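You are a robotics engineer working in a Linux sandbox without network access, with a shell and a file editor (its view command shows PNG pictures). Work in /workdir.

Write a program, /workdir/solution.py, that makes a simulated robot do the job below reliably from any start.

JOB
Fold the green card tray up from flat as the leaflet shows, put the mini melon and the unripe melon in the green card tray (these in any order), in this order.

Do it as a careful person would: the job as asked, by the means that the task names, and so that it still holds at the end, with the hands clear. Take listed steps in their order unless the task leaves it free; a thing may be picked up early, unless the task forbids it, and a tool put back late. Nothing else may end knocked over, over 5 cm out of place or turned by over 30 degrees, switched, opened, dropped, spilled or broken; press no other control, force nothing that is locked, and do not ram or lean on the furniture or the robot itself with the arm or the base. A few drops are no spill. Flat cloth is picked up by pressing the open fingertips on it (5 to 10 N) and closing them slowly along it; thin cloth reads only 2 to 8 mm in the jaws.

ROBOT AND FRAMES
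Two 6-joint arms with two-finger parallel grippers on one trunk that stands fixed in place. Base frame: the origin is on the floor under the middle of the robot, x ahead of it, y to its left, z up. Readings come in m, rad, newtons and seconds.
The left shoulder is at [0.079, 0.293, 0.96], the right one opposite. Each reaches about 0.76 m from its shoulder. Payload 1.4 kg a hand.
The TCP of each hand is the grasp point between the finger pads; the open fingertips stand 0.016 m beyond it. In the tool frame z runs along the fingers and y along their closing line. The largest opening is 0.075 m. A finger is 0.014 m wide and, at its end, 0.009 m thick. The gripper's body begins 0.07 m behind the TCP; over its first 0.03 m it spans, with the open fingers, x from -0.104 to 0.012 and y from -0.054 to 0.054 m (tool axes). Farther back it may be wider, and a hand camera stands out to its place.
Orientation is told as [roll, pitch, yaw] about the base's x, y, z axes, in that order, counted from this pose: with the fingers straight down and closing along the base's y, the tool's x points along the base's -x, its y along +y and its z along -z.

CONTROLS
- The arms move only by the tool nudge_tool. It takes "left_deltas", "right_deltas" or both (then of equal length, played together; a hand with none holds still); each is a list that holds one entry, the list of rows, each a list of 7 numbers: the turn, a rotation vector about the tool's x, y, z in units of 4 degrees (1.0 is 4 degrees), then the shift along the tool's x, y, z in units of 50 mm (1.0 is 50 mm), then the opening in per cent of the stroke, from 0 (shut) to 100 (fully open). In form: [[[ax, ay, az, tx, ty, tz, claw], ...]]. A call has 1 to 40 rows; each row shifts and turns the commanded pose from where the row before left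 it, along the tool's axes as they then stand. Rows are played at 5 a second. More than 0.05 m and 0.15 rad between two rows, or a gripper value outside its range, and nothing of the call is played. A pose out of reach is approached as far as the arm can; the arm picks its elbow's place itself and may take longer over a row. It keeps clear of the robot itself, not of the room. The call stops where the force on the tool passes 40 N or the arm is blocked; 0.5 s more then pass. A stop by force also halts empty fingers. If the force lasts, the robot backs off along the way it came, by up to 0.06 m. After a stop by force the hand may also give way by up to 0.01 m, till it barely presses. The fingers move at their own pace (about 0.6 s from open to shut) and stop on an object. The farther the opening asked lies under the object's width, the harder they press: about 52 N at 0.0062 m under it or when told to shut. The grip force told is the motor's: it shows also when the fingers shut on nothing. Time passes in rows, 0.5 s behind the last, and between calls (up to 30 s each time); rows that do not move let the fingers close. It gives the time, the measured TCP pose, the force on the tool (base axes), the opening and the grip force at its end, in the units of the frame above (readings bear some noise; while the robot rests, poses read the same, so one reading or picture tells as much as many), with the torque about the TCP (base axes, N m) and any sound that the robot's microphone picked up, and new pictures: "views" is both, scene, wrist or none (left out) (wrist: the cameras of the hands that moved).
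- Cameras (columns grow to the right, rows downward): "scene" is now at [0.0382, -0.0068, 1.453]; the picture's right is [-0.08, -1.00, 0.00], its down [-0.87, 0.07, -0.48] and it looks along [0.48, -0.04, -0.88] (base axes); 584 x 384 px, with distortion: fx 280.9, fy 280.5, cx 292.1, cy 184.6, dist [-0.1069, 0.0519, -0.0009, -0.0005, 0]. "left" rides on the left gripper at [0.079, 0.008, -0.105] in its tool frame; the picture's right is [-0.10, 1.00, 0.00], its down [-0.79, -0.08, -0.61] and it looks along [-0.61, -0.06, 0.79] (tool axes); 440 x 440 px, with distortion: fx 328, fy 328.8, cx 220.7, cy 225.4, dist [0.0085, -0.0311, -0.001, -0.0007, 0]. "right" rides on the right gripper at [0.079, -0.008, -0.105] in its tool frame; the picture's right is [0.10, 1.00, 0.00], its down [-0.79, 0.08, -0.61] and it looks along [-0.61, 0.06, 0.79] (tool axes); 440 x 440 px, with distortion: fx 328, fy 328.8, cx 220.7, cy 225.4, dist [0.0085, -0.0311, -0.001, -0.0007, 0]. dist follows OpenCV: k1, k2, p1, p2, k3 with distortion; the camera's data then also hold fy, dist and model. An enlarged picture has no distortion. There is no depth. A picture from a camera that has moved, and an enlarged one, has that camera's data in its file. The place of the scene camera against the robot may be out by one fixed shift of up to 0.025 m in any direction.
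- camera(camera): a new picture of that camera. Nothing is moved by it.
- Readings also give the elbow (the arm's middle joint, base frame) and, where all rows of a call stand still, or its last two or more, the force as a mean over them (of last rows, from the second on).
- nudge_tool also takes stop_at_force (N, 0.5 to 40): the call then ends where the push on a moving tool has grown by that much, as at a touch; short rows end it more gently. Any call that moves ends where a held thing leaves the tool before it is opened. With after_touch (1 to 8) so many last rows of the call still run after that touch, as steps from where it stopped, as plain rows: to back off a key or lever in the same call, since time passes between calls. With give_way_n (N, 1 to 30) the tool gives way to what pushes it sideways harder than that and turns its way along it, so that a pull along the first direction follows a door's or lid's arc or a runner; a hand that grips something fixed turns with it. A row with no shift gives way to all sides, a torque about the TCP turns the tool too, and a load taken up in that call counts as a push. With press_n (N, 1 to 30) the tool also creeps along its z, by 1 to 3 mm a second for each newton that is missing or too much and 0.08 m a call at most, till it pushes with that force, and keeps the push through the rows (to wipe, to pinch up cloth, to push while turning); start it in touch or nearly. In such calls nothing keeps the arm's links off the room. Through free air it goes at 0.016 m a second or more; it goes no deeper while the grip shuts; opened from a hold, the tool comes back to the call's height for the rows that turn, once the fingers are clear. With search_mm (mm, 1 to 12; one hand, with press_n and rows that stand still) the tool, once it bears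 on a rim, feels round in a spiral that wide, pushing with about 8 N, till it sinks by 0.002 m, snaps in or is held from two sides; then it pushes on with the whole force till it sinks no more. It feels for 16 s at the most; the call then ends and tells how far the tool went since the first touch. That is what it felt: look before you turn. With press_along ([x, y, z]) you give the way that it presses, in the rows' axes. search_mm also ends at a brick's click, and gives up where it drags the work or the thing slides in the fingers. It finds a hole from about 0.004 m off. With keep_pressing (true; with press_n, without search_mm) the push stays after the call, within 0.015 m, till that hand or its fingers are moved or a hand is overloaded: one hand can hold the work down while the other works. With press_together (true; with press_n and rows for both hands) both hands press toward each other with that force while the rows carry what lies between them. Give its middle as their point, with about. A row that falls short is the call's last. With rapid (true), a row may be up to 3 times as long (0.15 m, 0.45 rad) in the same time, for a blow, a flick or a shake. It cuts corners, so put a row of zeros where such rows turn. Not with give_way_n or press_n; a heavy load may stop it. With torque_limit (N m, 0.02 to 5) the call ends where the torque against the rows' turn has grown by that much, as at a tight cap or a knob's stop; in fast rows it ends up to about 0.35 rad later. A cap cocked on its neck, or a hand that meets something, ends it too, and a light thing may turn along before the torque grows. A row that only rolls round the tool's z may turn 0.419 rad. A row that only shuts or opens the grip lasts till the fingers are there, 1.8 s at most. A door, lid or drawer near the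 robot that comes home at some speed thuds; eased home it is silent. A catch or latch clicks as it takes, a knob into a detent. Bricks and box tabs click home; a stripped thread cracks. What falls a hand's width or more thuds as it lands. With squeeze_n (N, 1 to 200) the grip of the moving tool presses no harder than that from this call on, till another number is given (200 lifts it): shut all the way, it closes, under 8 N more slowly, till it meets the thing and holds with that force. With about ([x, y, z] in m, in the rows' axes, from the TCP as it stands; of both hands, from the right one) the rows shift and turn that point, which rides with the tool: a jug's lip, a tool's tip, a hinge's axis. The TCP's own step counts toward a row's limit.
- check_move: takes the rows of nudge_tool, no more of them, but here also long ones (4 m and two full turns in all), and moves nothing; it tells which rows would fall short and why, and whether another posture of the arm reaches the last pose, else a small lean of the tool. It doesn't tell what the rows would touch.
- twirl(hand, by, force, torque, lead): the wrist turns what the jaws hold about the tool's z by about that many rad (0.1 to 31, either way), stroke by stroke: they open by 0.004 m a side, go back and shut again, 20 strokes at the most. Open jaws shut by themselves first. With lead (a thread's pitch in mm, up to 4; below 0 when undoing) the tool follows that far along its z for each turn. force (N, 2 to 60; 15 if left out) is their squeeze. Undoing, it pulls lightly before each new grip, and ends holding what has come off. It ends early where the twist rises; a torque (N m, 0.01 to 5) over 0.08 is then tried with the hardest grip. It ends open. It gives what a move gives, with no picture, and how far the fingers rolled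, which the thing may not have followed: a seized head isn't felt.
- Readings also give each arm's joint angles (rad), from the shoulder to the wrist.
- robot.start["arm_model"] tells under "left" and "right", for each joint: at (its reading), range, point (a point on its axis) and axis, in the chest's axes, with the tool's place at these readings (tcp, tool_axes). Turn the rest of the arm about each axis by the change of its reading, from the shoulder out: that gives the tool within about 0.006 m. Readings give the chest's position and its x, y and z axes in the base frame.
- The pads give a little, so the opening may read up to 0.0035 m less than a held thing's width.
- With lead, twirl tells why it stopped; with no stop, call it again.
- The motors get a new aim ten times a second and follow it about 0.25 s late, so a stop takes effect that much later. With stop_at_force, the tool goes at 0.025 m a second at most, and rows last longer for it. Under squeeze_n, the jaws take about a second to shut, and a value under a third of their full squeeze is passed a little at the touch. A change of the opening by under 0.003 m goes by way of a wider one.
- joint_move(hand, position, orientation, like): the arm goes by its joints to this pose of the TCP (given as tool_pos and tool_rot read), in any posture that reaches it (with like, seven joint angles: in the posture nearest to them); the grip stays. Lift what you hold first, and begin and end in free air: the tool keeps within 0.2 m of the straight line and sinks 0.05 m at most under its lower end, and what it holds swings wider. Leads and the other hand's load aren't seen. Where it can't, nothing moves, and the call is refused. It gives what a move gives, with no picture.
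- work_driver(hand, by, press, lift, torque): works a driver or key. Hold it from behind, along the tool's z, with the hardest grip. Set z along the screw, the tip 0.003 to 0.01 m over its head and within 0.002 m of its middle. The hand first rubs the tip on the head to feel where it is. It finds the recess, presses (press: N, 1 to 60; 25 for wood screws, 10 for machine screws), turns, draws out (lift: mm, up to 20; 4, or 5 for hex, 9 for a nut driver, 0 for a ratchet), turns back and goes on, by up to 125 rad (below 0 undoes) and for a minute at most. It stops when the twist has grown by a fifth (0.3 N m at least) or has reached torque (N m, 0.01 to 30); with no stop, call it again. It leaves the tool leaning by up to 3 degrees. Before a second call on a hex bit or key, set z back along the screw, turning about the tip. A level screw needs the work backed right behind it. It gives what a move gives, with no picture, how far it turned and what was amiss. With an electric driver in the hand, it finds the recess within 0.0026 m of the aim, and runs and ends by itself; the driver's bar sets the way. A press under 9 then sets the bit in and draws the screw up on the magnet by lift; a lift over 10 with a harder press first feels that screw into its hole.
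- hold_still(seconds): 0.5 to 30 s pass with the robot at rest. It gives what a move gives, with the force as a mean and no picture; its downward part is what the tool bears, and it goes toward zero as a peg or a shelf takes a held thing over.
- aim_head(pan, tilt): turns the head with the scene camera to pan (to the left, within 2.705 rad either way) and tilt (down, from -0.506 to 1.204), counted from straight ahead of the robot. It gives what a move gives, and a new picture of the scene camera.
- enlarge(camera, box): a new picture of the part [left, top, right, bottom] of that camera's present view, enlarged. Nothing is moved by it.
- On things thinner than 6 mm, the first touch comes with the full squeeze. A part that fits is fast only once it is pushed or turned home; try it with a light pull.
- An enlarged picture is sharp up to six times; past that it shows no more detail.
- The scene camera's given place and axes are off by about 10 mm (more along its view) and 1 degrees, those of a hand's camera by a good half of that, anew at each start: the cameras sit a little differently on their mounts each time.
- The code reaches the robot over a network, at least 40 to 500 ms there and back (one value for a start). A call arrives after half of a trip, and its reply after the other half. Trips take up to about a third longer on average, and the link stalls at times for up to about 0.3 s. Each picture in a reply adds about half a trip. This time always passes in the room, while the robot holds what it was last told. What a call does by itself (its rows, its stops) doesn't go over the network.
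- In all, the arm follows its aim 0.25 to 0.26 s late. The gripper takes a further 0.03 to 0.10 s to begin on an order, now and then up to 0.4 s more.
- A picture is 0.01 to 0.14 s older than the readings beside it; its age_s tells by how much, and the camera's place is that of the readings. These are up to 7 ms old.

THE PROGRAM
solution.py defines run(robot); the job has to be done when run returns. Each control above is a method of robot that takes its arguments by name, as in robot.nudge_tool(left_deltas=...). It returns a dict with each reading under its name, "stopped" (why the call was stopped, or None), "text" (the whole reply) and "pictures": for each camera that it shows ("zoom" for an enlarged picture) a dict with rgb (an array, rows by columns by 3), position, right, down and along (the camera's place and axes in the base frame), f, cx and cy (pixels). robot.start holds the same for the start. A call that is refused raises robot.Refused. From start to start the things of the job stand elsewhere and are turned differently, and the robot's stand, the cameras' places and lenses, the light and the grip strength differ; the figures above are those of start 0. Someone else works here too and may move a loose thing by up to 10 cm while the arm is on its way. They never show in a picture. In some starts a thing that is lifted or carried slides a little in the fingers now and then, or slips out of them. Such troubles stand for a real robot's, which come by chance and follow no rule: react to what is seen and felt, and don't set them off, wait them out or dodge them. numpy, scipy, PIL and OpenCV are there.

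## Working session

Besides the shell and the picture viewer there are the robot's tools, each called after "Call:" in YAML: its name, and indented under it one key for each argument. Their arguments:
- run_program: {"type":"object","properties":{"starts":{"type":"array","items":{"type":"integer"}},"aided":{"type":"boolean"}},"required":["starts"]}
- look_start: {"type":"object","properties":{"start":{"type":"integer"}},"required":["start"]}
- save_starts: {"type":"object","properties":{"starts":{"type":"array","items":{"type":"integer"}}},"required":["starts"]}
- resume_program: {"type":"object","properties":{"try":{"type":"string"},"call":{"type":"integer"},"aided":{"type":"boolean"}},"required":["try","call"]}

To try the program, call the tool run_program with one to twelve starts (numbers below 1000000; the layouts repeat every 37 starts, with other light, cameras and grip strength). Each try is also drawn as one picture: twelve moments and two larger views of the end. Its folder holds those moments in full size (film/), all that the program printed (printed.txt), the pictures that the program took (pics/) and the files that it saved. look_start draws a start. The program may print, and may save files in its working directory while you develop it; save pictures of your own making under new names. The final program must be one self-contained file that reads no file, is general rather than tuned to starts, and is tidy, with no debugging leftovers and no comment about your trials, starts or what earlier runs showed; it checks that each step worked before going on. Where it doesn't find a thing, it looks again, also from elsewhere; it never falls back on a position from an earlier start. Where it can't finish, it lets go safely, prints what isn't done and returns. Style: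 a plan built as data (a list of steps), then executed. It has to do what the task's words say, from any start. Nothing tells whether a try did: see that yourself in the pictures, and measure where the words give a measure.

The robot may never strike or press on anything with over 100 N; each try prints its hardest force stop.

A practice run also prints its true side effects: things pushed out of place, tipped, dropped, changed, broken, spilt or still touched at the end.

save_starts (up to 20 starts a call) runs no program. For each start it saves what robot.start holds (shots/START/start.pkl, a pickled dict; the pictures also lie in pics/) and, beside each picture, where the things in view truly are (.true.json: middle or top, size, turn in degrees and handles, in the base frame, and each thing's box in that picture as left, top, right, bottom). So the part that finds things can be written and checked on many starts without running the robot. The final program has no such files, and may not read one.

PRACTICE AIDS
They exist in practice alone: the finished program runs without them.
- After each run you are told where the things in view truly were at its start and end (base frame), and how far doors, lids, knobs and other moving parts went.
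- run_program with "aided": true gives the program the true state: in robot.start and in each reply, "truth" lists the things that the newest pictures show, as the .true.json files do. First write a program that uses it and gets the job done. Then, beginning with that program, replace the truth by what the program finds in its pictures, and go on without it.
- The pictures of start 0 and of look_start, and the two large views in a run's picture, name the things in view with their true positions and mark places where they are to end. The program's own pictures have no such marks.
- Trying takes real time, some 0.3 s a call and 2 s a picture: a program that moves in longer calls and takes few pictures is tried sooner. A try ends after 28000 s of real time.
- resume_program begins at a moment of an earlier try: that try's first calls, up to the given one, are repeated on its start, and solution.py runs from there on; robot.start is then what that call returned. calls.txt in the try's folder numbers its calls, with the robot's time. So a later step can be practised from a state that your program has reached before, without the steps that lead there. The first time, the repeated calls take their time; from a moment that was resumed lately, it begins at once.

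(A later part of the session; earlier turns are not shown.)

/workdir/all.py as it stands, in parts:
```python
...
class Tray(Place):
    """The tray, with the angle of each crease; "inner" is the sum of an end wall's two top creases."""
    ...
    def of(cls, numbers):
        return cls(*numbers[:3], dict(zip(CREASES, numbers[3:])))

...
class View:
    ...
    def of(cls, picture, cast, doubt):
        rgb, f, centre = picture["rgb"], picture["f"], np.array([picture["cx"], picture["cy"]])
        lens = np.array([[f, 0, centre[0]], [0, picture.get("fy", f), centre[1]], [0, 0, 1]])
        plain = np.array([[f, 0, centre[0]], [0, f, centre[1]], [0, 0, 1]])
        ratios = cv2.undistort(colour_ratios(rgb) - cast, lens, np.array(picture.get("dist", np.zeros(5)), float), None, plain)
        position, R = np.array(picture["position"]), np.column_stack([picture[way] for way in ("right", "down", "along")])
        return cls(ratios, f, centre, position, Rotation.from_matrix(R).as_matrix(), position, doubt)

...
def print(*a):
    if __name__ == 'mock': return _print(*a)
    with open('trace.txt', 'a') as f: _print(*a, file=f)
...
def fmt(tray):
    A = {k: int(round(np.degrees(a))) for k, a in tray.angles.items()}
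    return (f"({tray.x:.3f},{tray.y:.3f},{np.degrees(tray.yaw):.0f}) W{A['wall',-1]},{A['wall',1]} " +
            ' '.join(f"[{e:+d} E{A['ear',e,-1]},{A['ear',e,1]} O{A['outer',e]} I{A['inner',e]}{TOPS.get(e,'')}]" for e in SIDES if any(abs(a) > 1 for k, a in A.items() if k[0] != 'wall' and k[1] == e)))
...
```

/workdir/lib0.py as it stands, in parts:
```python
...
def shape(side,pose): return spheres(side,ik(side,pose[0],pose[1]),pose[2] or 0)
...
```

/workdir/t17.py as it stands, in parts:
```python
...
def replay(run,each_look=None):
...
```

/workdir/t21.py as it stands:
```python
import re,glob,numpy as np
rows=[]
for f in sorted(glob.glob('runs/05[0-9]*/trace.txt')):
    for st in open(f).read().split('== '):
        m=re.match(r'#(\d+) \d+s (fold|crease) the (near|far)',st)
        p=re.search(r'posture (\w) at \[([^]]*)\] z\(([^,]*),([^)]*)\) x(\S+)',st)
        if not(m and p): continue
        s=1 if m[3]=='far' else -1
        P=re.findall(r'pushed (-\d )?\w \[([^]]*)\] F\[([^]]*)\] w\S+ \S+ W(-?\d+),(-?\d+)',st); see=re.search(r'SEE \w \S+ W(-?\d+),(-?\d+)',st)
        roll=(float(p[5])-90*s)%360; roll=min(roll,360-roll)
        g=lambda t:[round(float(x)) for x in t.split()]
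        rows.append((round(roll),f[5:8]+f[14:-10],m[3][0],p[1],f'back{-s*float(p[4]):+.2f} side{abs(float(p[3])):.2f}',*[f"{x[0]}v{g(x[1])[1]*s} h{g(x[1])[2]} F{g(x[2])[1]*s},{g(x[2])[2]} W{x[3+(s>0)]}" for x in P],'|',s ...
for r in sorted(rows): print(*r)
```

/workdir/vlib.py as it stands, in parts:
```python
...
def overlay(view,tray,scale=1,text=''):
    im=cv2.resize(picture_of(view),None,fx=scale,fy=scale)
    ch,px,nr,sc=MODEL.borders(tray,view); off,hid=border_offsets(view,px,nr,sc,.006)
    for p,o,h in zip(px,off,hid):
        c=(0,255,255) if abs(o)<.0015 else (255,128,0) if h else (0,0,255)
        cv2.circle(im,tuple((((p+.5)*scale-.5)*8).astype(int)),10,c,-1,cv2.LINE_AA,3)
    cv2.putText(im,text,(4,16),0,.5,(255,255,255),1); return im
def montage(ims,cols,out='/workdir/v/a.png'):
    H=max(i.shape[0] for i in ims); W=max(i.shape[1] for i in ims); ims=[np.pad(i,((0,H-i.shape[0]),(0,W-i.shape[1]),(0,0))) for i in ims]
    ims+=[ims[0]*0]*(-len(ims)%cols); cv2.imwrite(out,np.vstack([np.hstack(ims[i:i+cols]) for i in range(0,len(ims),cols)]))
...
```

```bash
cd /workdir; sed -n 400,490p src/e_see.py; cat t17.py; sed -n 190,222p src/d_plan.py
```

```text
class Play:
    """How far a hand truly is from its readings (shift and turn), learnt as if its joints and its base were each a little off."""
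    scatter = np.repeat([0.003, 0.014], 3)

    def __init__(self, arm):
        self.arm, self.knowledge, self.evidence = arm, np.diag(np.repeat([0.01, 0.04, 0.007], 3) ** -2.0), np.zeros(9)

    def slopes(self, q):
        pose, points, directions = chain(self.arm, q)
        return np.hstack([np.hstack([np.cross(directions, pose.p - points), directions]).T, np.eye(6, 3)])

    def error(self, q):
        return self.slopes(q) @ np.linalg.solve(self.knowledge, self.evidence)

    def doubt(self, q):
        return np.hypot(self.scatter, np.sqrt(np.diag(self.slopes(q) @ np.linalg.solve(self.knowledge, self.slopes(q).T))))

    def learn(self, q, error):
        weighted = self.slopes(q).T / self.scatter ** 2
        self.knowledge, self.evidence = self.knowledge + weighted @ self.slopes(q), self.evidence + weighted @ error


class Eyes:
    """The cameras, and what has been learnt of their errors."""

    def __init__(self, rig):
        self.rig, pictures = rig, rig.robot.start["pictures"]
        self.casts = {camera: colour_cast(picture) for camera, picture in pictures.items()}
        self.mounts, self.plays = dict.fromkeys(ARMS, np.zeros(3)), {arm: Play(arm) for arm in ARMS}
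        self.scene_error, self.scene_doubt = np.zeros(6), np.full(6, 0.02)
        self.whole_scene = View.of(pictures["scene"], self.casts["scene"], self.scene_doubt)

    def scene(self, around=None):
        """The scene camera's view, enlarged round some points if they are given."""
        if around is None:
            picture = self.rig.call("camera", camera="scene")["pictures"]["scene"]
        else:
            pixels, scale = self.whole_scene.moved(self.scene_error).project(around)
            margin, size = 0.04 * scale.max(), np.array(self.whole_scene.ratios.shape[1::-1])
            box = [*np.clip(pixels.min(0) - margin, 0, size - 60), *np.clip(pixels.max(0) + margin, 60, size)]
            picture = self.rig.call("enlarge", camera="scene", box=[int(side) for side in box])["pictures"]["zoom"]
        return View.of(picture, self.casts["scene"], self.scene_doubt).moved(self.scene_error).with_robot(self.rig.all_balls())

    def hand(self, arm):
        """A hand's view, whose errors count about the TCP."""
        picture, play = self.rig.call("camera", camera=arm)["pictures"][arm], self.plays[arm]
        pose, q = self.rig.pose(arm), self.rig.joints(arm)
        view = View.of(picture, self.casts[arm], play.doubt(q))
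        view = replace(view, position=view.position + pose.R @ self.mounts[arm], pivot=pose.p, joints=q)
        return view.with_robot(self.rig.all_balls()).moved(play.error(q))

    def hand_error(self, arm):
        """How far a hand truly is from where it reads."""
        return self.plays[arm].error(self.rig.joints(arm))[:3]

    def learn_mount(self, arm, views, poses):
        """Learns how a hand's camera sits from its first views, taken with open jaws at these poses; gives them, set right."""
        self.mounts[arm] = mount_error(views, poses[-1])
        return [replace(view, position=view.position + pose.R @ self.mounts[arm]) for view, pose in zip(views, poses)]

    def learn_play(self, arms, seen):
        for arm, view, borne, due in zip(arms, seen.views[1:], seen.borne[1:], seen.due[1:]):
            if borne > 0.75 * max(due, 70):
                self.plays[arm].learn(view.joints, view.error)

    def calibrate(self, arms, hands):
        """Finds the flat tray, if it can, and learns from these hands' views of it how far the scene camera is off."""
        tray = locate_tray(PLACE_FOR_ENDS, [self.scene(), *hands], (0.3, 0.4, np.pi / 2))
        views = [self.scene(tray.corners()), *hands]
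        seen = fit_tray(tray, (), views, [first_error(tray, view, (0.06, 0.06, 0.12)) for view in views])
        if seen.share < 0.5:
            return None
        self.scene_error, self.scene_doubt = seen.views[0].error, np.repeat([0.001, 0.002], 3)
        self.learn_play(arms, seen)
        return seen

    def sight(self, tray, arms, creases, search):
        """Looks at the tray with the scene camera and these hands; if it isn't there, or if told so, all round that place.
        A second look doubts every crease that may have changed."""
        hands, sightings = [self.hand(arm) for arm in arms], []
        for wide in (search, True):
            guess = locate_tray(tray, [self.scene(), *hands], (0.14, 0.14, 0.7)) if wide else tray
            errors = [first_error(guess, view, (0.02, 0.02, 0.1)) if sightings else np.zeros(6) for view in hands]
            doubted = list(dict.fromkeys([*creases, *(tray.loose_creases() if sightings else ())]))
            sightings.append(fit_tray(guess, doubted, [self.scene(guess.corners()), *hands], [np.zeros(6), *errors]))
            if sightings[-1].sure:
                break
        seen = max(sightings, key=lambda seen: seen.merit)
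        self.learn_play(arms, seen)
        return seen
"""replay logged pictures through the real Eyes: t17.py RUN_startN ... ; prints looks that end off the truth"""
import os; os.environ['OMP_NUM_THREADS']=os.environ['OPENBLAS_NUM_THREADS']='1'
from vlib import *
cv2.setNumThreads(1)
class FakeRobot: pass
class FakeRig(Rig):
    def __init__(s,L):
        st=next(it for it in L if it[0]=='start'); s.casts=st[2]; s.calls={it[1]:it for it in L if it[0]=='call'}
        s.robot=FakeRobot(); N=s.N
        s.robot.start=start(N) if os.path.exists(f'/workdir/shots/{N}/start.pkl') else None
        if s.robot.start is None:
            first=lambda c: decode(next(it for it in L if it[0]=='call' and it[2]=='camera' and it[3]['camera']==c)[5])
            s.robot.start={**st[1],'pictures':{c:first(c) for c in('scene','left','right')}}
        s.reply=st[1]; s.span=[]
    def call(s,control,camera,**k):
        want=[n for n in s.span if s.calls[n][2]==control and s.calls[n][3]['camera']==camera] or [n for n in s.span if s.calls[n][3].get('camera')==camera]
        n=want[-1] if control=='enlarge' or camera=='scene' else want[0]
        s.reply={**s.calls[n][4],'pictures':{'zoom' if control=='enlarge' else camera:decode(s.calls[n][5])}}; return s.reply
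def replay(run,each_look=None):
    L=log_of(run); FakeRig.N=int(run.split('start')[1]); rig=FakeRig(L); eyes=Eyes(rig); eyes.casts=rig.casts; out=[]
    last=next(it for it in L if it[0]=='calibrate')[1]; pics=[n for n in range(1,last+1) if rig.calls[n][5]]
    arms=[];hands=[]
    for arm in ARMS:
        V=[];P=[]
        for n in pics:
            if rig.calls[n][3]['camera']==arm: rig.span=[n]; V.append(eyes.hand(arm)); P.append(rig.pose(arm))
        for v in eyes.learn_mount(arm,V[-3:],P[-3:]): arms.append(arm); hands.append(v)
    rig.span=pics; seen=eyes.calibrate(arms,hands)
    out.append(f'{run} survey {fmt(seen.tray)} {seen.share:.2f}'); prev=seen.tray
    looks=[it for it in L if it[0]=='sight']; bad=0; bias=None
    for it in looks:
        _,first,last,guess,arms,creases,search,serr,mounts,got,errs,share,true=it
        rig.span=[n for n in range(first,last+1) if rig.calls[n][5]]
        g=Tray.of(guess); s=eyes.sight(g,arms,creases,search)
        if each_look: each_look(it,s)
        T=Tray.of(got if true is None else true); d=np.degrees(s.tray.numbers()-T.numbers())[3:]
        if np.abs(d).max()>6 or s.share<.65: bad+=1; out.append(f"   {first} {creases[:1]} s{s.share:.2f} {off(s.tray,T)} | {fmt(T)[18:]}")
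    out.append(f'   {bad} of {len(looks)}'); return out
if __name__=='__main__':
    from multiprocessing import Pool
    for out in Pool(2).imap(replay,sys.argv[1:]): print('\n'.join(out),flush=True)

def ear_turn(tray, end, side):
    """An ear is taken nearly onto its long wall; one that was there before and sprang back too far is taken farther.
    The push begins low and far out, or the wall would tip and dig the ear into the flap."""
    crease, path = ("ear", end, side), []
    first = tray.degrees(*crease)
    last = EAR_AIM if first < 45 else min(EAR_AIM + (85 - first) / KEPT_SHARE, 168)
    for angle in np.linspace(first, last, int(abs(last - first) / 8) + 3):
        radius, height = (np.interp(angle, [20, 90], values) for values in ([0.05, 0.04], [0.032, 0.047]))
        hinge, away, rising, _ = tray.folded({crease: np.radians(angle)}).panels()[crease]
        lead = unit(np.cross(UP, away)) * -end * side
        path.append(Waypoint(hinge + away * radius + rising * height - lead * CARD / 2, lead, lead * np.interp(angle - first, [0, 23], [0, 3])))
    return Stroke(path, tray.way(end, 0), NO_SHIFT, both_ways((0, 0), (0.17, 0.1), (0.34, 0.4)),
                  [(0, 0), (end * side * 0.17, 0.3), (end * side * 0.34, 1.0)],
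                  [(180 - end * side * twist, abs(twist - 10) / 40) for twist in (-30, -15, 0, 15, 30, 45)], [tray], (crease, ("wall", side)))


def wall_nudge(tray, side):
    """A long wall that has sagged is pushed upright, till its ears touch the floor."""
    outward, hinge = tray.way(0, side), tray.at(0, side * HALF_WIDTH, CARD / 2)
    path = [Waypoint(hinge + (WALL - DEPTH) * UP * np.sin(a) + outward * (WALL * np.cos(a) + CARD / 2), -outward, -outward * push)
            for a, push in np.linspace((tray.angles["wall", side], 0), (np.radians(95), 3), 5)]
    return Stroke(path, outward, along_hinge(outward, (0.03, 0), (0.065, 0), (0.1, 0)), both_ways((0, 0), (0.17, 0.1), (0.34, 0.4)),
                  both_ways((0, 0), (0.2, 0.1), (0.4, 0.5)), LEADING_ROLLS, [tray], (("wall", side), ("ear", -1, side), ("ear", 1, side)))


def flap_raise(tray, end):
    """An end flap is pushed up by its free edge until the outer wall stands against the ears."""
    outward, hinge, path = tray.way(end, 0), tray.at(end * HALF_LENGTH, 0), []
    first = np.array([tray.angles["outer", end], tray.angles["inner", end]])
    last = np.array([np.radians(92), max(first[1], np.radians(35))])
    for t in np.linspace(0, 1, 20):
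        outer, inner = first + t * (last - first)
```

```bash
cd /workdir; cat > t34.py <<'E'
"""t34.py RUN call : overlays of estimate and truth for the look that contains the call"""
exec(open('t17.py').read().split("if __name__")[0])
run,n=sys.argv[1],int(sys.argv[2])
def f(it,s):
    if it[1]<=n<=it[2]:
        T=Tray.of(it[-1]); print(fmt(s.tray),'|',fmt(T),s.share); T2=replace(s.tray,angles=T.angles)
        montage([overlay(v,t,500/max(v.ratios.shape[:2])) if 0 else cv2.resize(overlay(v,t),None,fx=560/max(v.ratios.shape[:2]),fy=560/max(v.ratios.shape[:2])) for t in (s.tray,T2) for v in s.views],len(s.views)); os._exit(0)
import builtins,functools; print=functools.partial(builtins.print,flush=True)
replay(run,f)
E
python3 t34.py 054_start47 104; python3 t21.py | grep 054
```

```text
(0.393,0.094,-102) W22,13 [-1 E2,1 O2 I0] [+1 E-1,-2 O2 I-2] | (0.398,0.093,-102) W1,14  0.8752906631718326
85 05446 n r back+0.22 side0.36 v46 h48 F8,0 W117 -1 v21 h18 F5,13 W158 | 94
85 05474 n r back+0.22 side0.36 v49 h46 F9,3 W112 -3 v29 h28 F10,19 W141 | 84
87 05439 n r back+0.23 side0.19 v53 h44 F10,0 W115 -3 v32 h20 F9,18 W149 | 88
87 05447 n l back+0.23 side0.19 v27 h57 F2,0 W2 -1 v30 h10 F2,0 W2 | 22
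87 05447 n l back+0.23 side0.19 v28 h57 F4,1 W2 -1 v31 h10 F1,2 W2 | 29
87 05459 n r back+0.23 side0.19 v55 h43 F10,1 W115 -3 v33 h21 F8,17 W149 | 88
87 05469 n l back+0.23 side0.19 v61 h49 F4,-2 W114 -4 v41 h29 F4,16 W146 | 87
87 05488 n r back+0.23 side0.19 v58 h52 F8,2 W114 -1 v34 h24 F7,22 W151 | 88
88 05447 n l back+0.23 side0.19 v26 h57 F3,2 W2 -1 v31 h10 F2,1 W2 | 23
88 05447 n l back+0.23 side0.19 v29 h56 F2,1 W1 -1 v32 h11 F1,2 W1 | 26
120 05472 n r back+0.22 side0.36 v53 h49 F9,3 W114 -1 v31 h24 F6,20 W149 | 88
121 05479 n r back+0.23 side0.19 v53 h57 F8,2 W113 -3 v30 h34 F6,16 W148 | 88
125 05464 n r back+0.22 side0.36 v46 h52 F7,2 W118 -5 v29 h34 F8,16 W144 | 85
125 05474 f l back+0.22 side0.36 v60 h43 F7,-1 W116 -3 v40 h23 F6,18 W149 | 90
125 05479 f l back+0.22 side0.36 v54 h44 F5,2 W112 -4 v31 h25 F6,16 W145 | 87
152 05459 f l back+0.09 side0.37 v49 h45 F7,1 W118 -3 v30 h27 F4,17 W148 | 93
175 05446 f l back+0.22 side0.36 v59 h53 F7,0 W117 -4 v38 h34 F11,16 W148 | 91
175 05464 f l back+0.22 side0.36 v55 h51 F5,1 W113 -5 v33 h32 F9,18 W145 | 88
175 05472 f l back+0.22 side0.36 v47 h46 F7,1 W115 -4 v25 h26 F8,17 W148 | 92
175 05488 f l back+0.22 side0.36 v34 h38 F7,7 W133 -4 v30 h33 F13,27 W136 | 100
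177 05488 f l back+0.23 side0.19 v58 h29 F11,2 W108 | 84
178 05439 f l back+0.09 side0.37 v49 h44 F8,0 W123 -3 v32 h26 F6,18 W149 | 94
178 05469 f r back+0.09 side0.37 v36 h33 F9,11 W137 -5 v34 h29 F8,24 W138 | 82
178 05469 f r back+0.09 side0.37 v45 h43 F8,-1 W122 -5 v33 h31 F9,19 W138 | 81
178 05488 f l back+0.09 side0.37 v50 h42 F7,1 W115 -1 v46 h18 F7,15 W133 | 80
```

```bash
cd /workdir && ls && wc -l src/*.py && cat mk.sh && cat src/a_arm.py
```

```text
__pycache__
all.py
body.py
cmap.py
col.py
crop.py
dev.py
e1.py
e2.py
e3.py
e4.py
e5.py
e6.py
e7.py
e8.py
e9.py
ed.py
errs.pkl
geo.py
leaf.pkl
lib0.py
m1.out
mk.sh
mock.out
mock.py
mock_all.txt
mont.py
old
p.out
pics
runs
sh.py
shots
sol_full.py
solution.py
src
start0
t.py
t1.py
t10.py
t11.py
t12.py
t13.py
t14.py
t15.py
t16.py
t17.py
t18.py
t19.py
t2.py
t20.py
t21.py
t22.py
t23.py
t24.py
t25.py
t26.py
t27.py
t28.py
t29.py
t3.py
t30.py
t31.py
t32.py
t33.py
t34.py
t4.py
t5.py
t6.py
t7.py
t8.py
t9.py
tab.py
top.py
tr.py
tr.sh
tr2.py
v
vlib.py
   227 src/a_arm.py
   110 src/b_tray.py
   101 src/c_rig.py
   481 src/d_plan.py
   489 src/e_see.py
   605 src/f_steps.py
   135 src/g_run.py
  2148 total
#!/bin/bash
cd /workdir; cat src/*.py "$@" > solution.py; python3 -m py_compile solution.py; cat src/*.py dev.py > sol_full.py
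"""Folds a roll-end card tray up from its flat blank and puts two melons into it."""
from collections import Counter
from contextlib import suppress
from dataclasses import dataclass, field, replace
from functools import partial
from itertools import islice, product
from typing import Callable

import cv2
import numpy as np
from scipy.optimize import least_squares
from scipy.spatial.transform import Rotation

# ------------------------------------------------------------------ geometry
# Vectors lie along an array's last axis, so most functions here take one item or many.

UP = np.array([0.0, 0.0, 1.0])
TOOL_DOWN = np.diag([-1.0, 1.0, -1.0])
TABLE = 0.740


class StepFailed(Exception):
    """A step could not be carried out."""


def each(values):
    """Numbers, made ready to scale as many vectors."""
    return np.asarray(values)[..., None]


def dot(a, b):
    return (a * b).sum(-1)


def length(v):
    return np.linalg.norm(v, axis=-1)


def unit(v):
    return v / each(length(v))


def turn(vector):
    """Rotation matrix of a rotation vector."""
    return cv2.Rodrigues(np.asarray(vector, float))[0]


def turn_vector(matrix):
    return Rotation.from_matrix(matrix).as_rotvec()


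def heading(angle):
    return np.stack([np.cos(angle), np.sin(angle), np.zeros_like(angle)], -1)


def axes(z, x):
    """Tool axes with the fingers along z and the camera's side as near to x as can be."""
    z = unit(z)
    x = unit(x - z * each(dot(x, z)))
    return np.stack([x, np.cross(z, x), z], -1)


# ------------------------------------------------------------------ the arms

ARMS = ("left", "right")
OTHER = {"left": "right", "right": "left"}
MIRROR = {"left": -1, "right": 1}
ARM_BASE = {"left": np.array([0.06, 0.3, 0.96]), "right": np.array([0.06, -0.3, 0.96])}
SHOULDER, UPPER_ARM, FOREARM, WRIST, ELBOW_BEND = 0.02, 0.264, 0.2523, 0.0741, 0.24
WRIST_TO_TCP = np.array([0.0441, 0.0, 0.1662])
JOINT_LOW = np.array([-2.583, -1.536, ELBOW_BEND + 0.1, -1.536, 0.035, -2.01])
JOINT_HIGH = np.array([3.019, 2.059, 3.054, 1.536, 3.107, 2.01])
JOINT_STIFFNESS = np.array([200.0, 200.0, 200.0, 20.0, 20.0, 20.0])
FINGERTIP = np.array([0.0, 0.0, 0.016])
FINGER_WIDTH, FINGER_THICKNESS, FULL_OPENING = 0.014, 0.009, 0.075


@dataclass
class Pose:
    """Place and axes of a hand's TCP, and the opening of its jaws."""
    p: np.ndarray
    R: np.ndarray
    opening: float = 0.0

    def shifted(self, by):
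        return Pose(self.p + by, self.R, self.opening)

    def opened(self, opening):
        return Pose(self.p, self.R, opening)

    @property
    def tip(self):
        return self.p + self.R @ FINGERTIP


def joints_for(arm, pose):
    """The six joint angles that give a pose; not numbers where it is too far."""
    wrist = pose.p - pose.R @ WRIST_TO_TCP - ARM_BASE[arm]
    swing = np.arctan2(wrist[..., 1], wrist[..., 0])
    out, z = heading(swing), pose.R[..., 2]
    yaw = np.arcsin(np.clip(dot(z, heading(swing + np.pi / 2)), -1, 1))
    pitch = np.arctan2(dot(z, out), z[..., 2]) % (2 * np.pi)
    ahead = dot(wrist, out) - SHOULDER - WRIST * np.sin(pitch)
    above = wrist[..., 2] - WRIST * np.cos(pitch)
    cosine = (ahead ** 2 + above ** 2 - UPPER_ARM ** 2 - FOREARM ** 2) / (2 * UPPER_ARM * FOREARM)
    elbow = np.arccos(np.where(np.abs(cosine) <= 1, cosine, np.nan))
    shoulder = np.arctan2(ahead, above) - np.arctan2(FOREARM * np.sin(elbow), UPPER_ARM + FOREARM * cosine)
    unrolled = out * each(np.cos(pitch)) - UP * each(np.sin(pitch))
    roll = np.arctan2(-dot(unrolled, pose.R[..., 1]), dot(unrolled, pose.R[..., 0]))
    m = MIRROR[arm]
    return np.stack([m * swing, shoulder, elbow + ELBOW_BEND, pitch - shoulder - elbow - ELBOW_BEND,
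                     np.pi / 2 - m * yaw, m * roll], -1)


def joint_room(q):
    """How far the nearest joint is from the end of its range."""
    return np.nan_to_num(np.minimum(q - JOINT_LOW, JOINT_HIGH - q).min(-1), nan=-1.0)


def spare_reach(q):
    """About how much farther the arm could stretch."""
    return 0.0645 * ((q[..., 2] - ELBOW_BEND) ** 2 - (JOINT_LOW[2] - ELBOW_BEND) ** 2)


def chain(arm, q, opening=0.0):
    """The pose at these joint angles, with a point on each joint's axis and the axes."""
    m, q = MIRROR[arm], np.moveaxis(q, -1, 0)
    out, side = heading(m * q[0]), heading(m * q[0] + np.pi / 2)

    def link(angle):
        return out * each(np.sin(angle)) + UP * each(np.cos(angle))

    pitch, yaw, roll = q[1] + q[2] + q[3], each(m * (np.pi / 2 - q[4])), each(m * q[5])
    shoulder = ARM_BASE[arm] + SHOULDER * out
    elbow = shoulder + UPPER_ARM * link(q[1])
    wrist = elbow + FOREARM * link(q[1] + q[2] - ELBOW_BEND)
    centre = wrist + WRIST * link(pitch)
    unrolled, z = link(pitch + np.pi / 2), link(pitch) * np.cos(yaw) + side * np.sin(yaw)
    R = axes(z, unrolled * np.cos(roll) + np.cross(z, unrolled) * np.sin(roll))
    return (Pose(centre + R @ WRIST_TO_TCP, R, opening),
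            np.stack([shoulder - SHOULDER * out, shoulder, elbow, wrist, centre, centre]),
            np.stack([m * np.cross(out, side), side, side, side, m * unrolled, m * z]))


def pushing_joints(arm, pose, force):
    """The aim under which the soft joints hold this pose and push with the fingertips."""
    q = joints_for(arm, pose)
    _, points, directions = chain(arm, q)
    return q + np.moveaxis(dot(directions, np.cross(pose.tip - points, force)), 0, -1) / JOINT_STIFFNESS


def pushing(arm, pose, force):
    q = pushing_joints(arm, pose, force)
    return pose if np.isnan(q).any() else chain(arm, q, pose.opening)[0]


def raised(arm, q, height):
    """Joint angles on the way up till the fingertips are this high: straight up, else by the shoulder alone."""
    way, pose = [q], chain(arm, q)[0]
    while pose.tip[2] < height and len(way) < 12:
        q = joints_for(arm, pose.shifted(UP * 0.025))
        way.append(q if joint_room(q) > 0.05 else way[-1] - [0, 0.05, 0, 0, 0, 0])
        pose = chain(arm, way[-1])[0]
    return way


def joint_way(corners):
    """Joint angles in small steps along straight lines between the corners."""
    way = [corners[0]]
    for a, b in zip(corners, corners[1:]):
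        count = int(np.ceil(np.abs((b - a) / [0.08, 0.08, 0.1, 0.12, 0.12, 0.13]).max()))
        way += [a + (b - a) * (k + 1) / count for k in range(count)]
    return np.array(way)


def ball_row(start, end, radius, count):
    centres = np.linspace(start, end, count, axis=-2)
    return np.concatenate([centres, np.full_like(centres[..., :1], radius)], -1)


FINGER_BALLS = np.vstack([ball_row((0, 0.0045, 0.010), (0, 0.0045, -0.012), 0.007, 3),
                          ball_row((-0.008, 0.0085, -0.025), (-0.008, 0.0135, -0.06), 0.014, 3),
                          ball_row((-0.02, 0.0075, -0.018), (-0.09, 0.0135, -0.06), 0.012, 5)])
HAND_BALLS = np.vstack([FINGER_BALLS, FINGER_BALLS * [1, -1, 1, 1],
                        *(ball_row((-0.089, y, -0.085), (-0.003, y, -0.085), 0.017, 5) for y in (-0.039, 0, 0.039)),
                        ball_row((0.02, 0, -0.1), (0.06, 0, -0.105), 0.008, 4), [[0.083, 0, -0.11, 0.02]],
                        ball_row((-0.044, 0, -0.11), (-0.044, 0, -0.166), 0.036, 3)])
FINGERS_END, HAND_END = 2 * len(FINGER_BALLS), len(HAND_BALLS)
BALL_SIDES = np.sign(HAND_BALLS[:, 1]) * (np.arange(HAND_END) < FINGERS_END)


def arm_balls(arm, q, opening):
    """Balls (x, y, z, radius) that fill the arm: first the fingers, then the hand's body and the links."""
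    pose, (_, shoulder, elbow, wrist, centre, _), directions = chain(arm, q)
    local = HAND_BALLS[:, :3] + each(each(opening) * BALL_SIDES) * [0, 0.5, 0]
    hand = pose.p[..., None, :] + local @ np.swapaxes(pose.R, -1, -2)
    along = unit(wrist - elbow)
    knee = elbow + 0.06 * (along * np.sin(ELBOW_BEND) + np.cross(along, directions[1]) * np.cos(ELBOW_BEND))
    return np.concatenate([np.concatenate([hand, np.ones_like(hand[..., :1]) * HAND_BALLS[:, 3:]], -1),
                           ball_row(centre, centre - 0.072 * MIRROR[arm] * directions[4], 0.036, 3),
                           ball_row(centre, wrist, 0.04, 3), ball_row(wrist, knee, 0.04, 8),
                           ball_row(knee, elbow, 0.051, 2), ball_row(elbow, shoulder, 0.04, 7)], -2)


def ball_gaps(a, b):
    """The gap of each ball in a to each in b."""
    square = each(dot(a[..., :3], a[..., :3])) + dot(b[:, :3], b[:, :3]) - 2 * a[..., :3] @ b[:, :3].T
    return np.sqrt(np.maximum(square, 0)) - a[..., 3:] - b[:, 3]


def gap_between(a, b):
    """The least gap of each set of balls in a to the set b."""
    return ball_gaps(a, b).min((-2, -1))


def overhang(R, lead):
    """The angle by which the leading side of the shut fingers hangs over; a card's edge sticks under it."""
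    edges = R @ np.array([(x, y, -1) for x in (0, -1) for y in (-0.27, 0.27)]).T
    return np.arctan2(lead @ edges, UP @ edges).max(-1)


def touching(point, R, lead, thickness):
    """The pose in which a fingertip this thick reaches down to a point's height and, along lead, just up to it."""
    below, ahead = (each(np.abs(way @ R[..., :2]) @ [FINGER_WIDTH / 2, thickness / 2]) for way in (UP, lead))
    return Pose(point - R @ FINGERTIP + UP * below - lead * ahead, R, np.zeros(R.shape[:-2]))
```

```bash
cd /workdir && cat src/b_tray.py src/c_rig.py
```

```text
# ------------------------------------------------------------------ the tray
# Tray axes: u along its length, v across, h up. A side is -1 or +1 along u (an end) or v (a long wall).

CARD = 0.003
SIDES = (-1, 1)
HALF_LENGTH, HALF_WIDTH, EAR_HINGE = 0.1233, 0.069, 0.120
WALL, OUTER, STRIP, INNER = 0.0634, 0.063, 0.0068, 0.0595
EAR_OUTLINE = np.array([(0, 0.0025), (0.062, 0.0025), (0.062, 0.047), (0.039, 0.059), (0, 0.0617)])
KEPT_SHARE = 0.6  # of the angle to which a crease is held for a while
CREASES = ([("wall", s) for s in SIDES] + [("ear", e, s) for e in SIDES for s in SIDES]
           + [(name, e) for name in ("outer", "inner") for e in SIDES])


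def rectangle(depth, half_width):
    return np.array([(0, -half_width), (depth, -half_width), (depth, half_width), (0, half_width)])


@dataclass
class Place:
    """Where a thing lies on the table, and the direction of its length."""
    x: float
    y: float
    yaw: float

    def way(self, u, v, h=0.0):
        c, s = np.cos(self.yaw), np.sin(self.yaw)
        return np.array([c * u - s * v, s * u + c * v, h])

    def at(self, u, v, h=0.0):
        return self.way(u, v, h) + [self.x, self.y, TABLE]

    def local(self, points):
        return (points - self.at(0, 0)) @ turn(UP * self.yaw)

    def shifted(self, by, spin=0.0):
        return replace(self, x=self.x + by[0], y=self.y + by[1], yaw=self.yaw + spin)

    def toward(self, goal, share):
        return self.shifted(share * (goal.at(0, 0) - self.at(0, 0)), share * (goal.yaw - self.yaw))

    def distance_to(self, other):
        """About how far its corners lie from the other's."""
        return np.hypot(self.x - other.x, self.y - other.y) + 0.12 * abs(self.yaw - other.yaw)


@dataclass
class Tray(Place):
    """The tray, with the angle of each crease; "inner" is the sum of an end wall's two top creases."""
    angles: dict = field(default_factory=lambda: dict.fromkeys(CREASES, 0.0))

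    @classmethod
    def of(cls, numbers):
        return cls(*numbers[:3], dict(zip(CREASES, numbers[3:])))

    def numbers(self):
        return np.array([self.x, self.y, self.yaw, *(self.angles[crease] for crease in CREASES)])

    def folded(self, changes):
        return replace(self, angles={**self.angles, **changes})

    def degrees(self, *crease):
        return np.degrees(self.angles[crease])

    def closed(self, end):
        return self.degrees("outer", end) > 78 and self.degrees("inner", end) > 160

    def loose_creases(self):
        """The creases that have been bent and that no closed end locks."""
        open_ends = [end for end in SIDES if not self.closed(end)]
        creases = [("wall", side) for side in SIDES if len(open_ends) == 2] + [("ear", end, side) for end in open_ends for side in SIDES]
        flaps = [(name, end) for end in open_ends for name in ("outer", "inner") if self.degrees("outer", end) > 12]
        return [crease for crease in creases if abs(self.degrees(*crease)) > 8] + flaps

    def panels(self):
        """For each panel: a point on its hinge, the way away from the hinge, the way along it, and its outline."""
        found = {"floor": (self.at(-HALF_LENGTH, 0, CARD / 2), self.way(1, 0), self.way(0, 1),
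                           rectangle(2 * HALF_LENGTH, HALF_WIDTH))}
        for s in SIDES:
            angle = self.angles["wall", s]
            rising, inward = self.way(0, s * np.cos(angle), np.sin(angle)), self.way(0, -s * np.sin(angle), np.cos(angle))
            hinge = self.at(0, s * HALF_WIDTH, CARD / 2)
            found["wall", s] = hinge, rising, self.way(1, 0), rectangle(WALL, EAR_HINGE)
            for e in SIDES:
                angle = self.angles["ear", e, s]
                found["ear", e, s] = (hinge + self.way(e * EAR_HINGE, 0),
                                      self.way(e, 0) * np.cos(angle) + inward * np.sin(angle), rising, EAR_OUTLINE)
        for e in SIDES:
            hinge, angle = self.at(e * HALF_LENGTH, 0, CARD / 2), self.angles["outer", e]
            for name, depth, half in (("outer", OUTER, 0.0705), ("strip", STRIP, 0.0645), ("inner", INNER, 0.0645)):
                rising = self.way(e * np.cos(angle), 0, np.sin(angle))
                found[name, e] = hinge, rising, self.way(0, 1), rectangle(depth, half)
                hinge, angle = hinge + depth * rising, angle + self.angles["inner", e] / 2
        return found

    def corners(self):
        return np.vstack([hinge + outline @ [rising, along] for hinge, rising, along, outline in self.panels().values()])

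    def room_for(self, balls, ignoring=()):
        """Each ball's gap to the nearest panel that is not ignored."""
        gaps = []
        for name, (hinge, rising, along, outline) in self.panels().items():
            if name not in ignoring:
                local = (balls[..., :3] - hinge) @ np.column_stack([rising, along, np.cross(rising, along)])
                gaps.append(length(local - np.clip(local, [*outline.min(0), 0], [*outline.max(0), 0])))
        return np.min(gaps, 0) - balls[..., 3] - CARD / 2


PLACE_FOR_WALLS, PLACE_FOR_ENDS = Tray(0.41, 0.08, np.radians(-55)), Tray(0.42, 0.03, np.radians(-80))  # where the arms work best


# ------------------------------------------------------------------ the robot

ROW_SHIFT, ROW_TURN, ROWS_A_CALL = 0.045, 0.135, 40


def numbers(values):
    return [float(value) for value in values]


class Rig:
    """The robot, its newest readings, and the pose that each hand was last told."""

    def __init__(self, robot):
        self.robot, self.reply, self.clicks = robot, robot.start, 0
        self.told = {arm: self.pose(arm) for arm in ARMS}
        self.unsure = set(ARMS)

    def pose(self, arm):
        R = Rotation.from_euler("xyz", self.reply[arm + "_tool_rot"]).as_matrix() @ TOOL_DOWN
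        return Pose(np.array(self.reply[arm + "_tool_pos"]), R, self.reply[arm + "_gripper_width"])

    def joints(self, arm):
        return np.delete(self.reply[arm + "_joint angles"], 2)

    def load(self, arm):
        """The upward force on a hand."""
        return self.reply[arm + "_wrist_force"][2]

    def balls(self, arm):
        return arm_balls(arm, self.joints(arm), self.pose(arm).opening)

    def all_balls(self):
        return np.vstack([self.balls(arm) for arm in ARMS])

    def call(self, control, **arguments):
        try:
            self.reply = {**self.reply, "stopped": None, "heard": "", **getattr(self.robot, control)(**arguments)}
        except self.robot.Refused as refusal:
            raise StepFailed(f"{control} was refused: {refusal}") from None
        self.clicks += str(self.reply["heard"]).count("click")
        return self.reply

    def play(self, arm, goals, step=ROW_SHIFT, **options):
        """Takes a hand through the poses in straight lines, and tells whether it was stopped."""
        poses = [self.told[arm]]
        for goal in goals:
            start = poses[-1]
            shift, spin = goal.p - start.p, turn_vector(start.R.T @ goal.R)
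            count = int(np.ceil(max(np.linalg.norm(shift) / step, np.linalg.norm(spin) / ROW_TURN, 1)))
            poses += [Pose(start.p + t * shift, start.R @ turn(t * spin), start.opening + t * (goal.opening - start.opening))
                      for t in np.arange(1, count + 1) / count]
        rows = [numbers([*turn_vector(a.R.T @ b.R) / np.radians(4), *a.R.T @ (b.p - a.p) / 0.05,
                         np.clip(100 * b.opening / FULL_OPENING, 0, 100)]) for a, b in zip(poses, poses[1:])]
        for first in range(0, len(rows), ROWS_A_CALL):
            if self.call("nudge_tool", **{arm + "_deltas": [rows[first:first + ROWS_A_CALL]]}, **options)["stopped"]:
                self.told[arm] = self.pose(arm).opened(poses[min(first + ROWS_A_CALL, len(rows))].opening)
                self.unsure.update(ARMS)
                return True
        self.told[arm] = poses[-1]
        return False

    def move(self, arm, goals, step=ROW_SHIFT, **options):
        """The same, for a way on which nothing should stop the hand."""
        if self.play(arm, goals, step, **options):
            raise StepFailed(f"the {arm} hand was stopped: {self.reply['stopped']}")

    def astray(self, arm):
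        """Whether a hand in free air is off its aim, as after rows that the robot left out."""
        pose, told = self.pose(arm), self.told[arm]
        return length(pose.p - told.p) > 0.008 or length(turn_vector(pose.R.T @ told.R)) > 0.05

    def resettle(self, arm):
        """After a stop or a press the robot's own aim for the hand is not known; this sets it anew, in free air."""
        if arm in self.unsure or self.astray(arm):
            self.told[arm] = pose = self.pose(arm).opened(self.told[arm].opening)
            with suppress(StepFailed):
                self.call("joint_move", hand=arm, position=numbers(pose.p), like=self.reply[arm + "_joint angles"],
                          orientation=numbers(Rotation.from_matrix(pose.R @ TOOL_DOWN).as_euler("xyz")))
                self.unsure.discard(arm)

    def touch_down(self, arm, pose, above):
        """Lowers a hand toward a pose and on, till it bears on something; gives the height of the touch, if any."""
        self.move(arm, [pose.shifted(UP * above)], step=0.01)
        free = min(self.load(arm), 2.5)
        for depth in np.arange(0.008 - above, 0.016, 0.005):
            self.move(arm, [pose.shifted(-UP * depth)], step=0.005)
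            if self.load(arm) > free + 4:
                return self.pose(arm).p[2] + 0.25 * (self.pose(arm).p[2] - self.told[arm].p[2] - 0.0015)
        return None

    def bear_down(self, arm, force):
        """A hand that touches presses straight down, by stages so as not to overshoot, and keeps on till it is moved."""
        for stage in (*np.arange(max(self.load(arm), 0) + 9, force - 3, 8), force):
            self.play(arm, [self.told[arm]] * 5, press_n=float(stage), keep_pressing=True, press_along=numbers(-self.told[arm].R[2]))
            self.told[arm] = self.pose(arm).opened(self.told[arm].opening)
        self.unsure.add(arm)

    def wait(self, seconds):
        self.call("hold_still", seconds=seconds)
```

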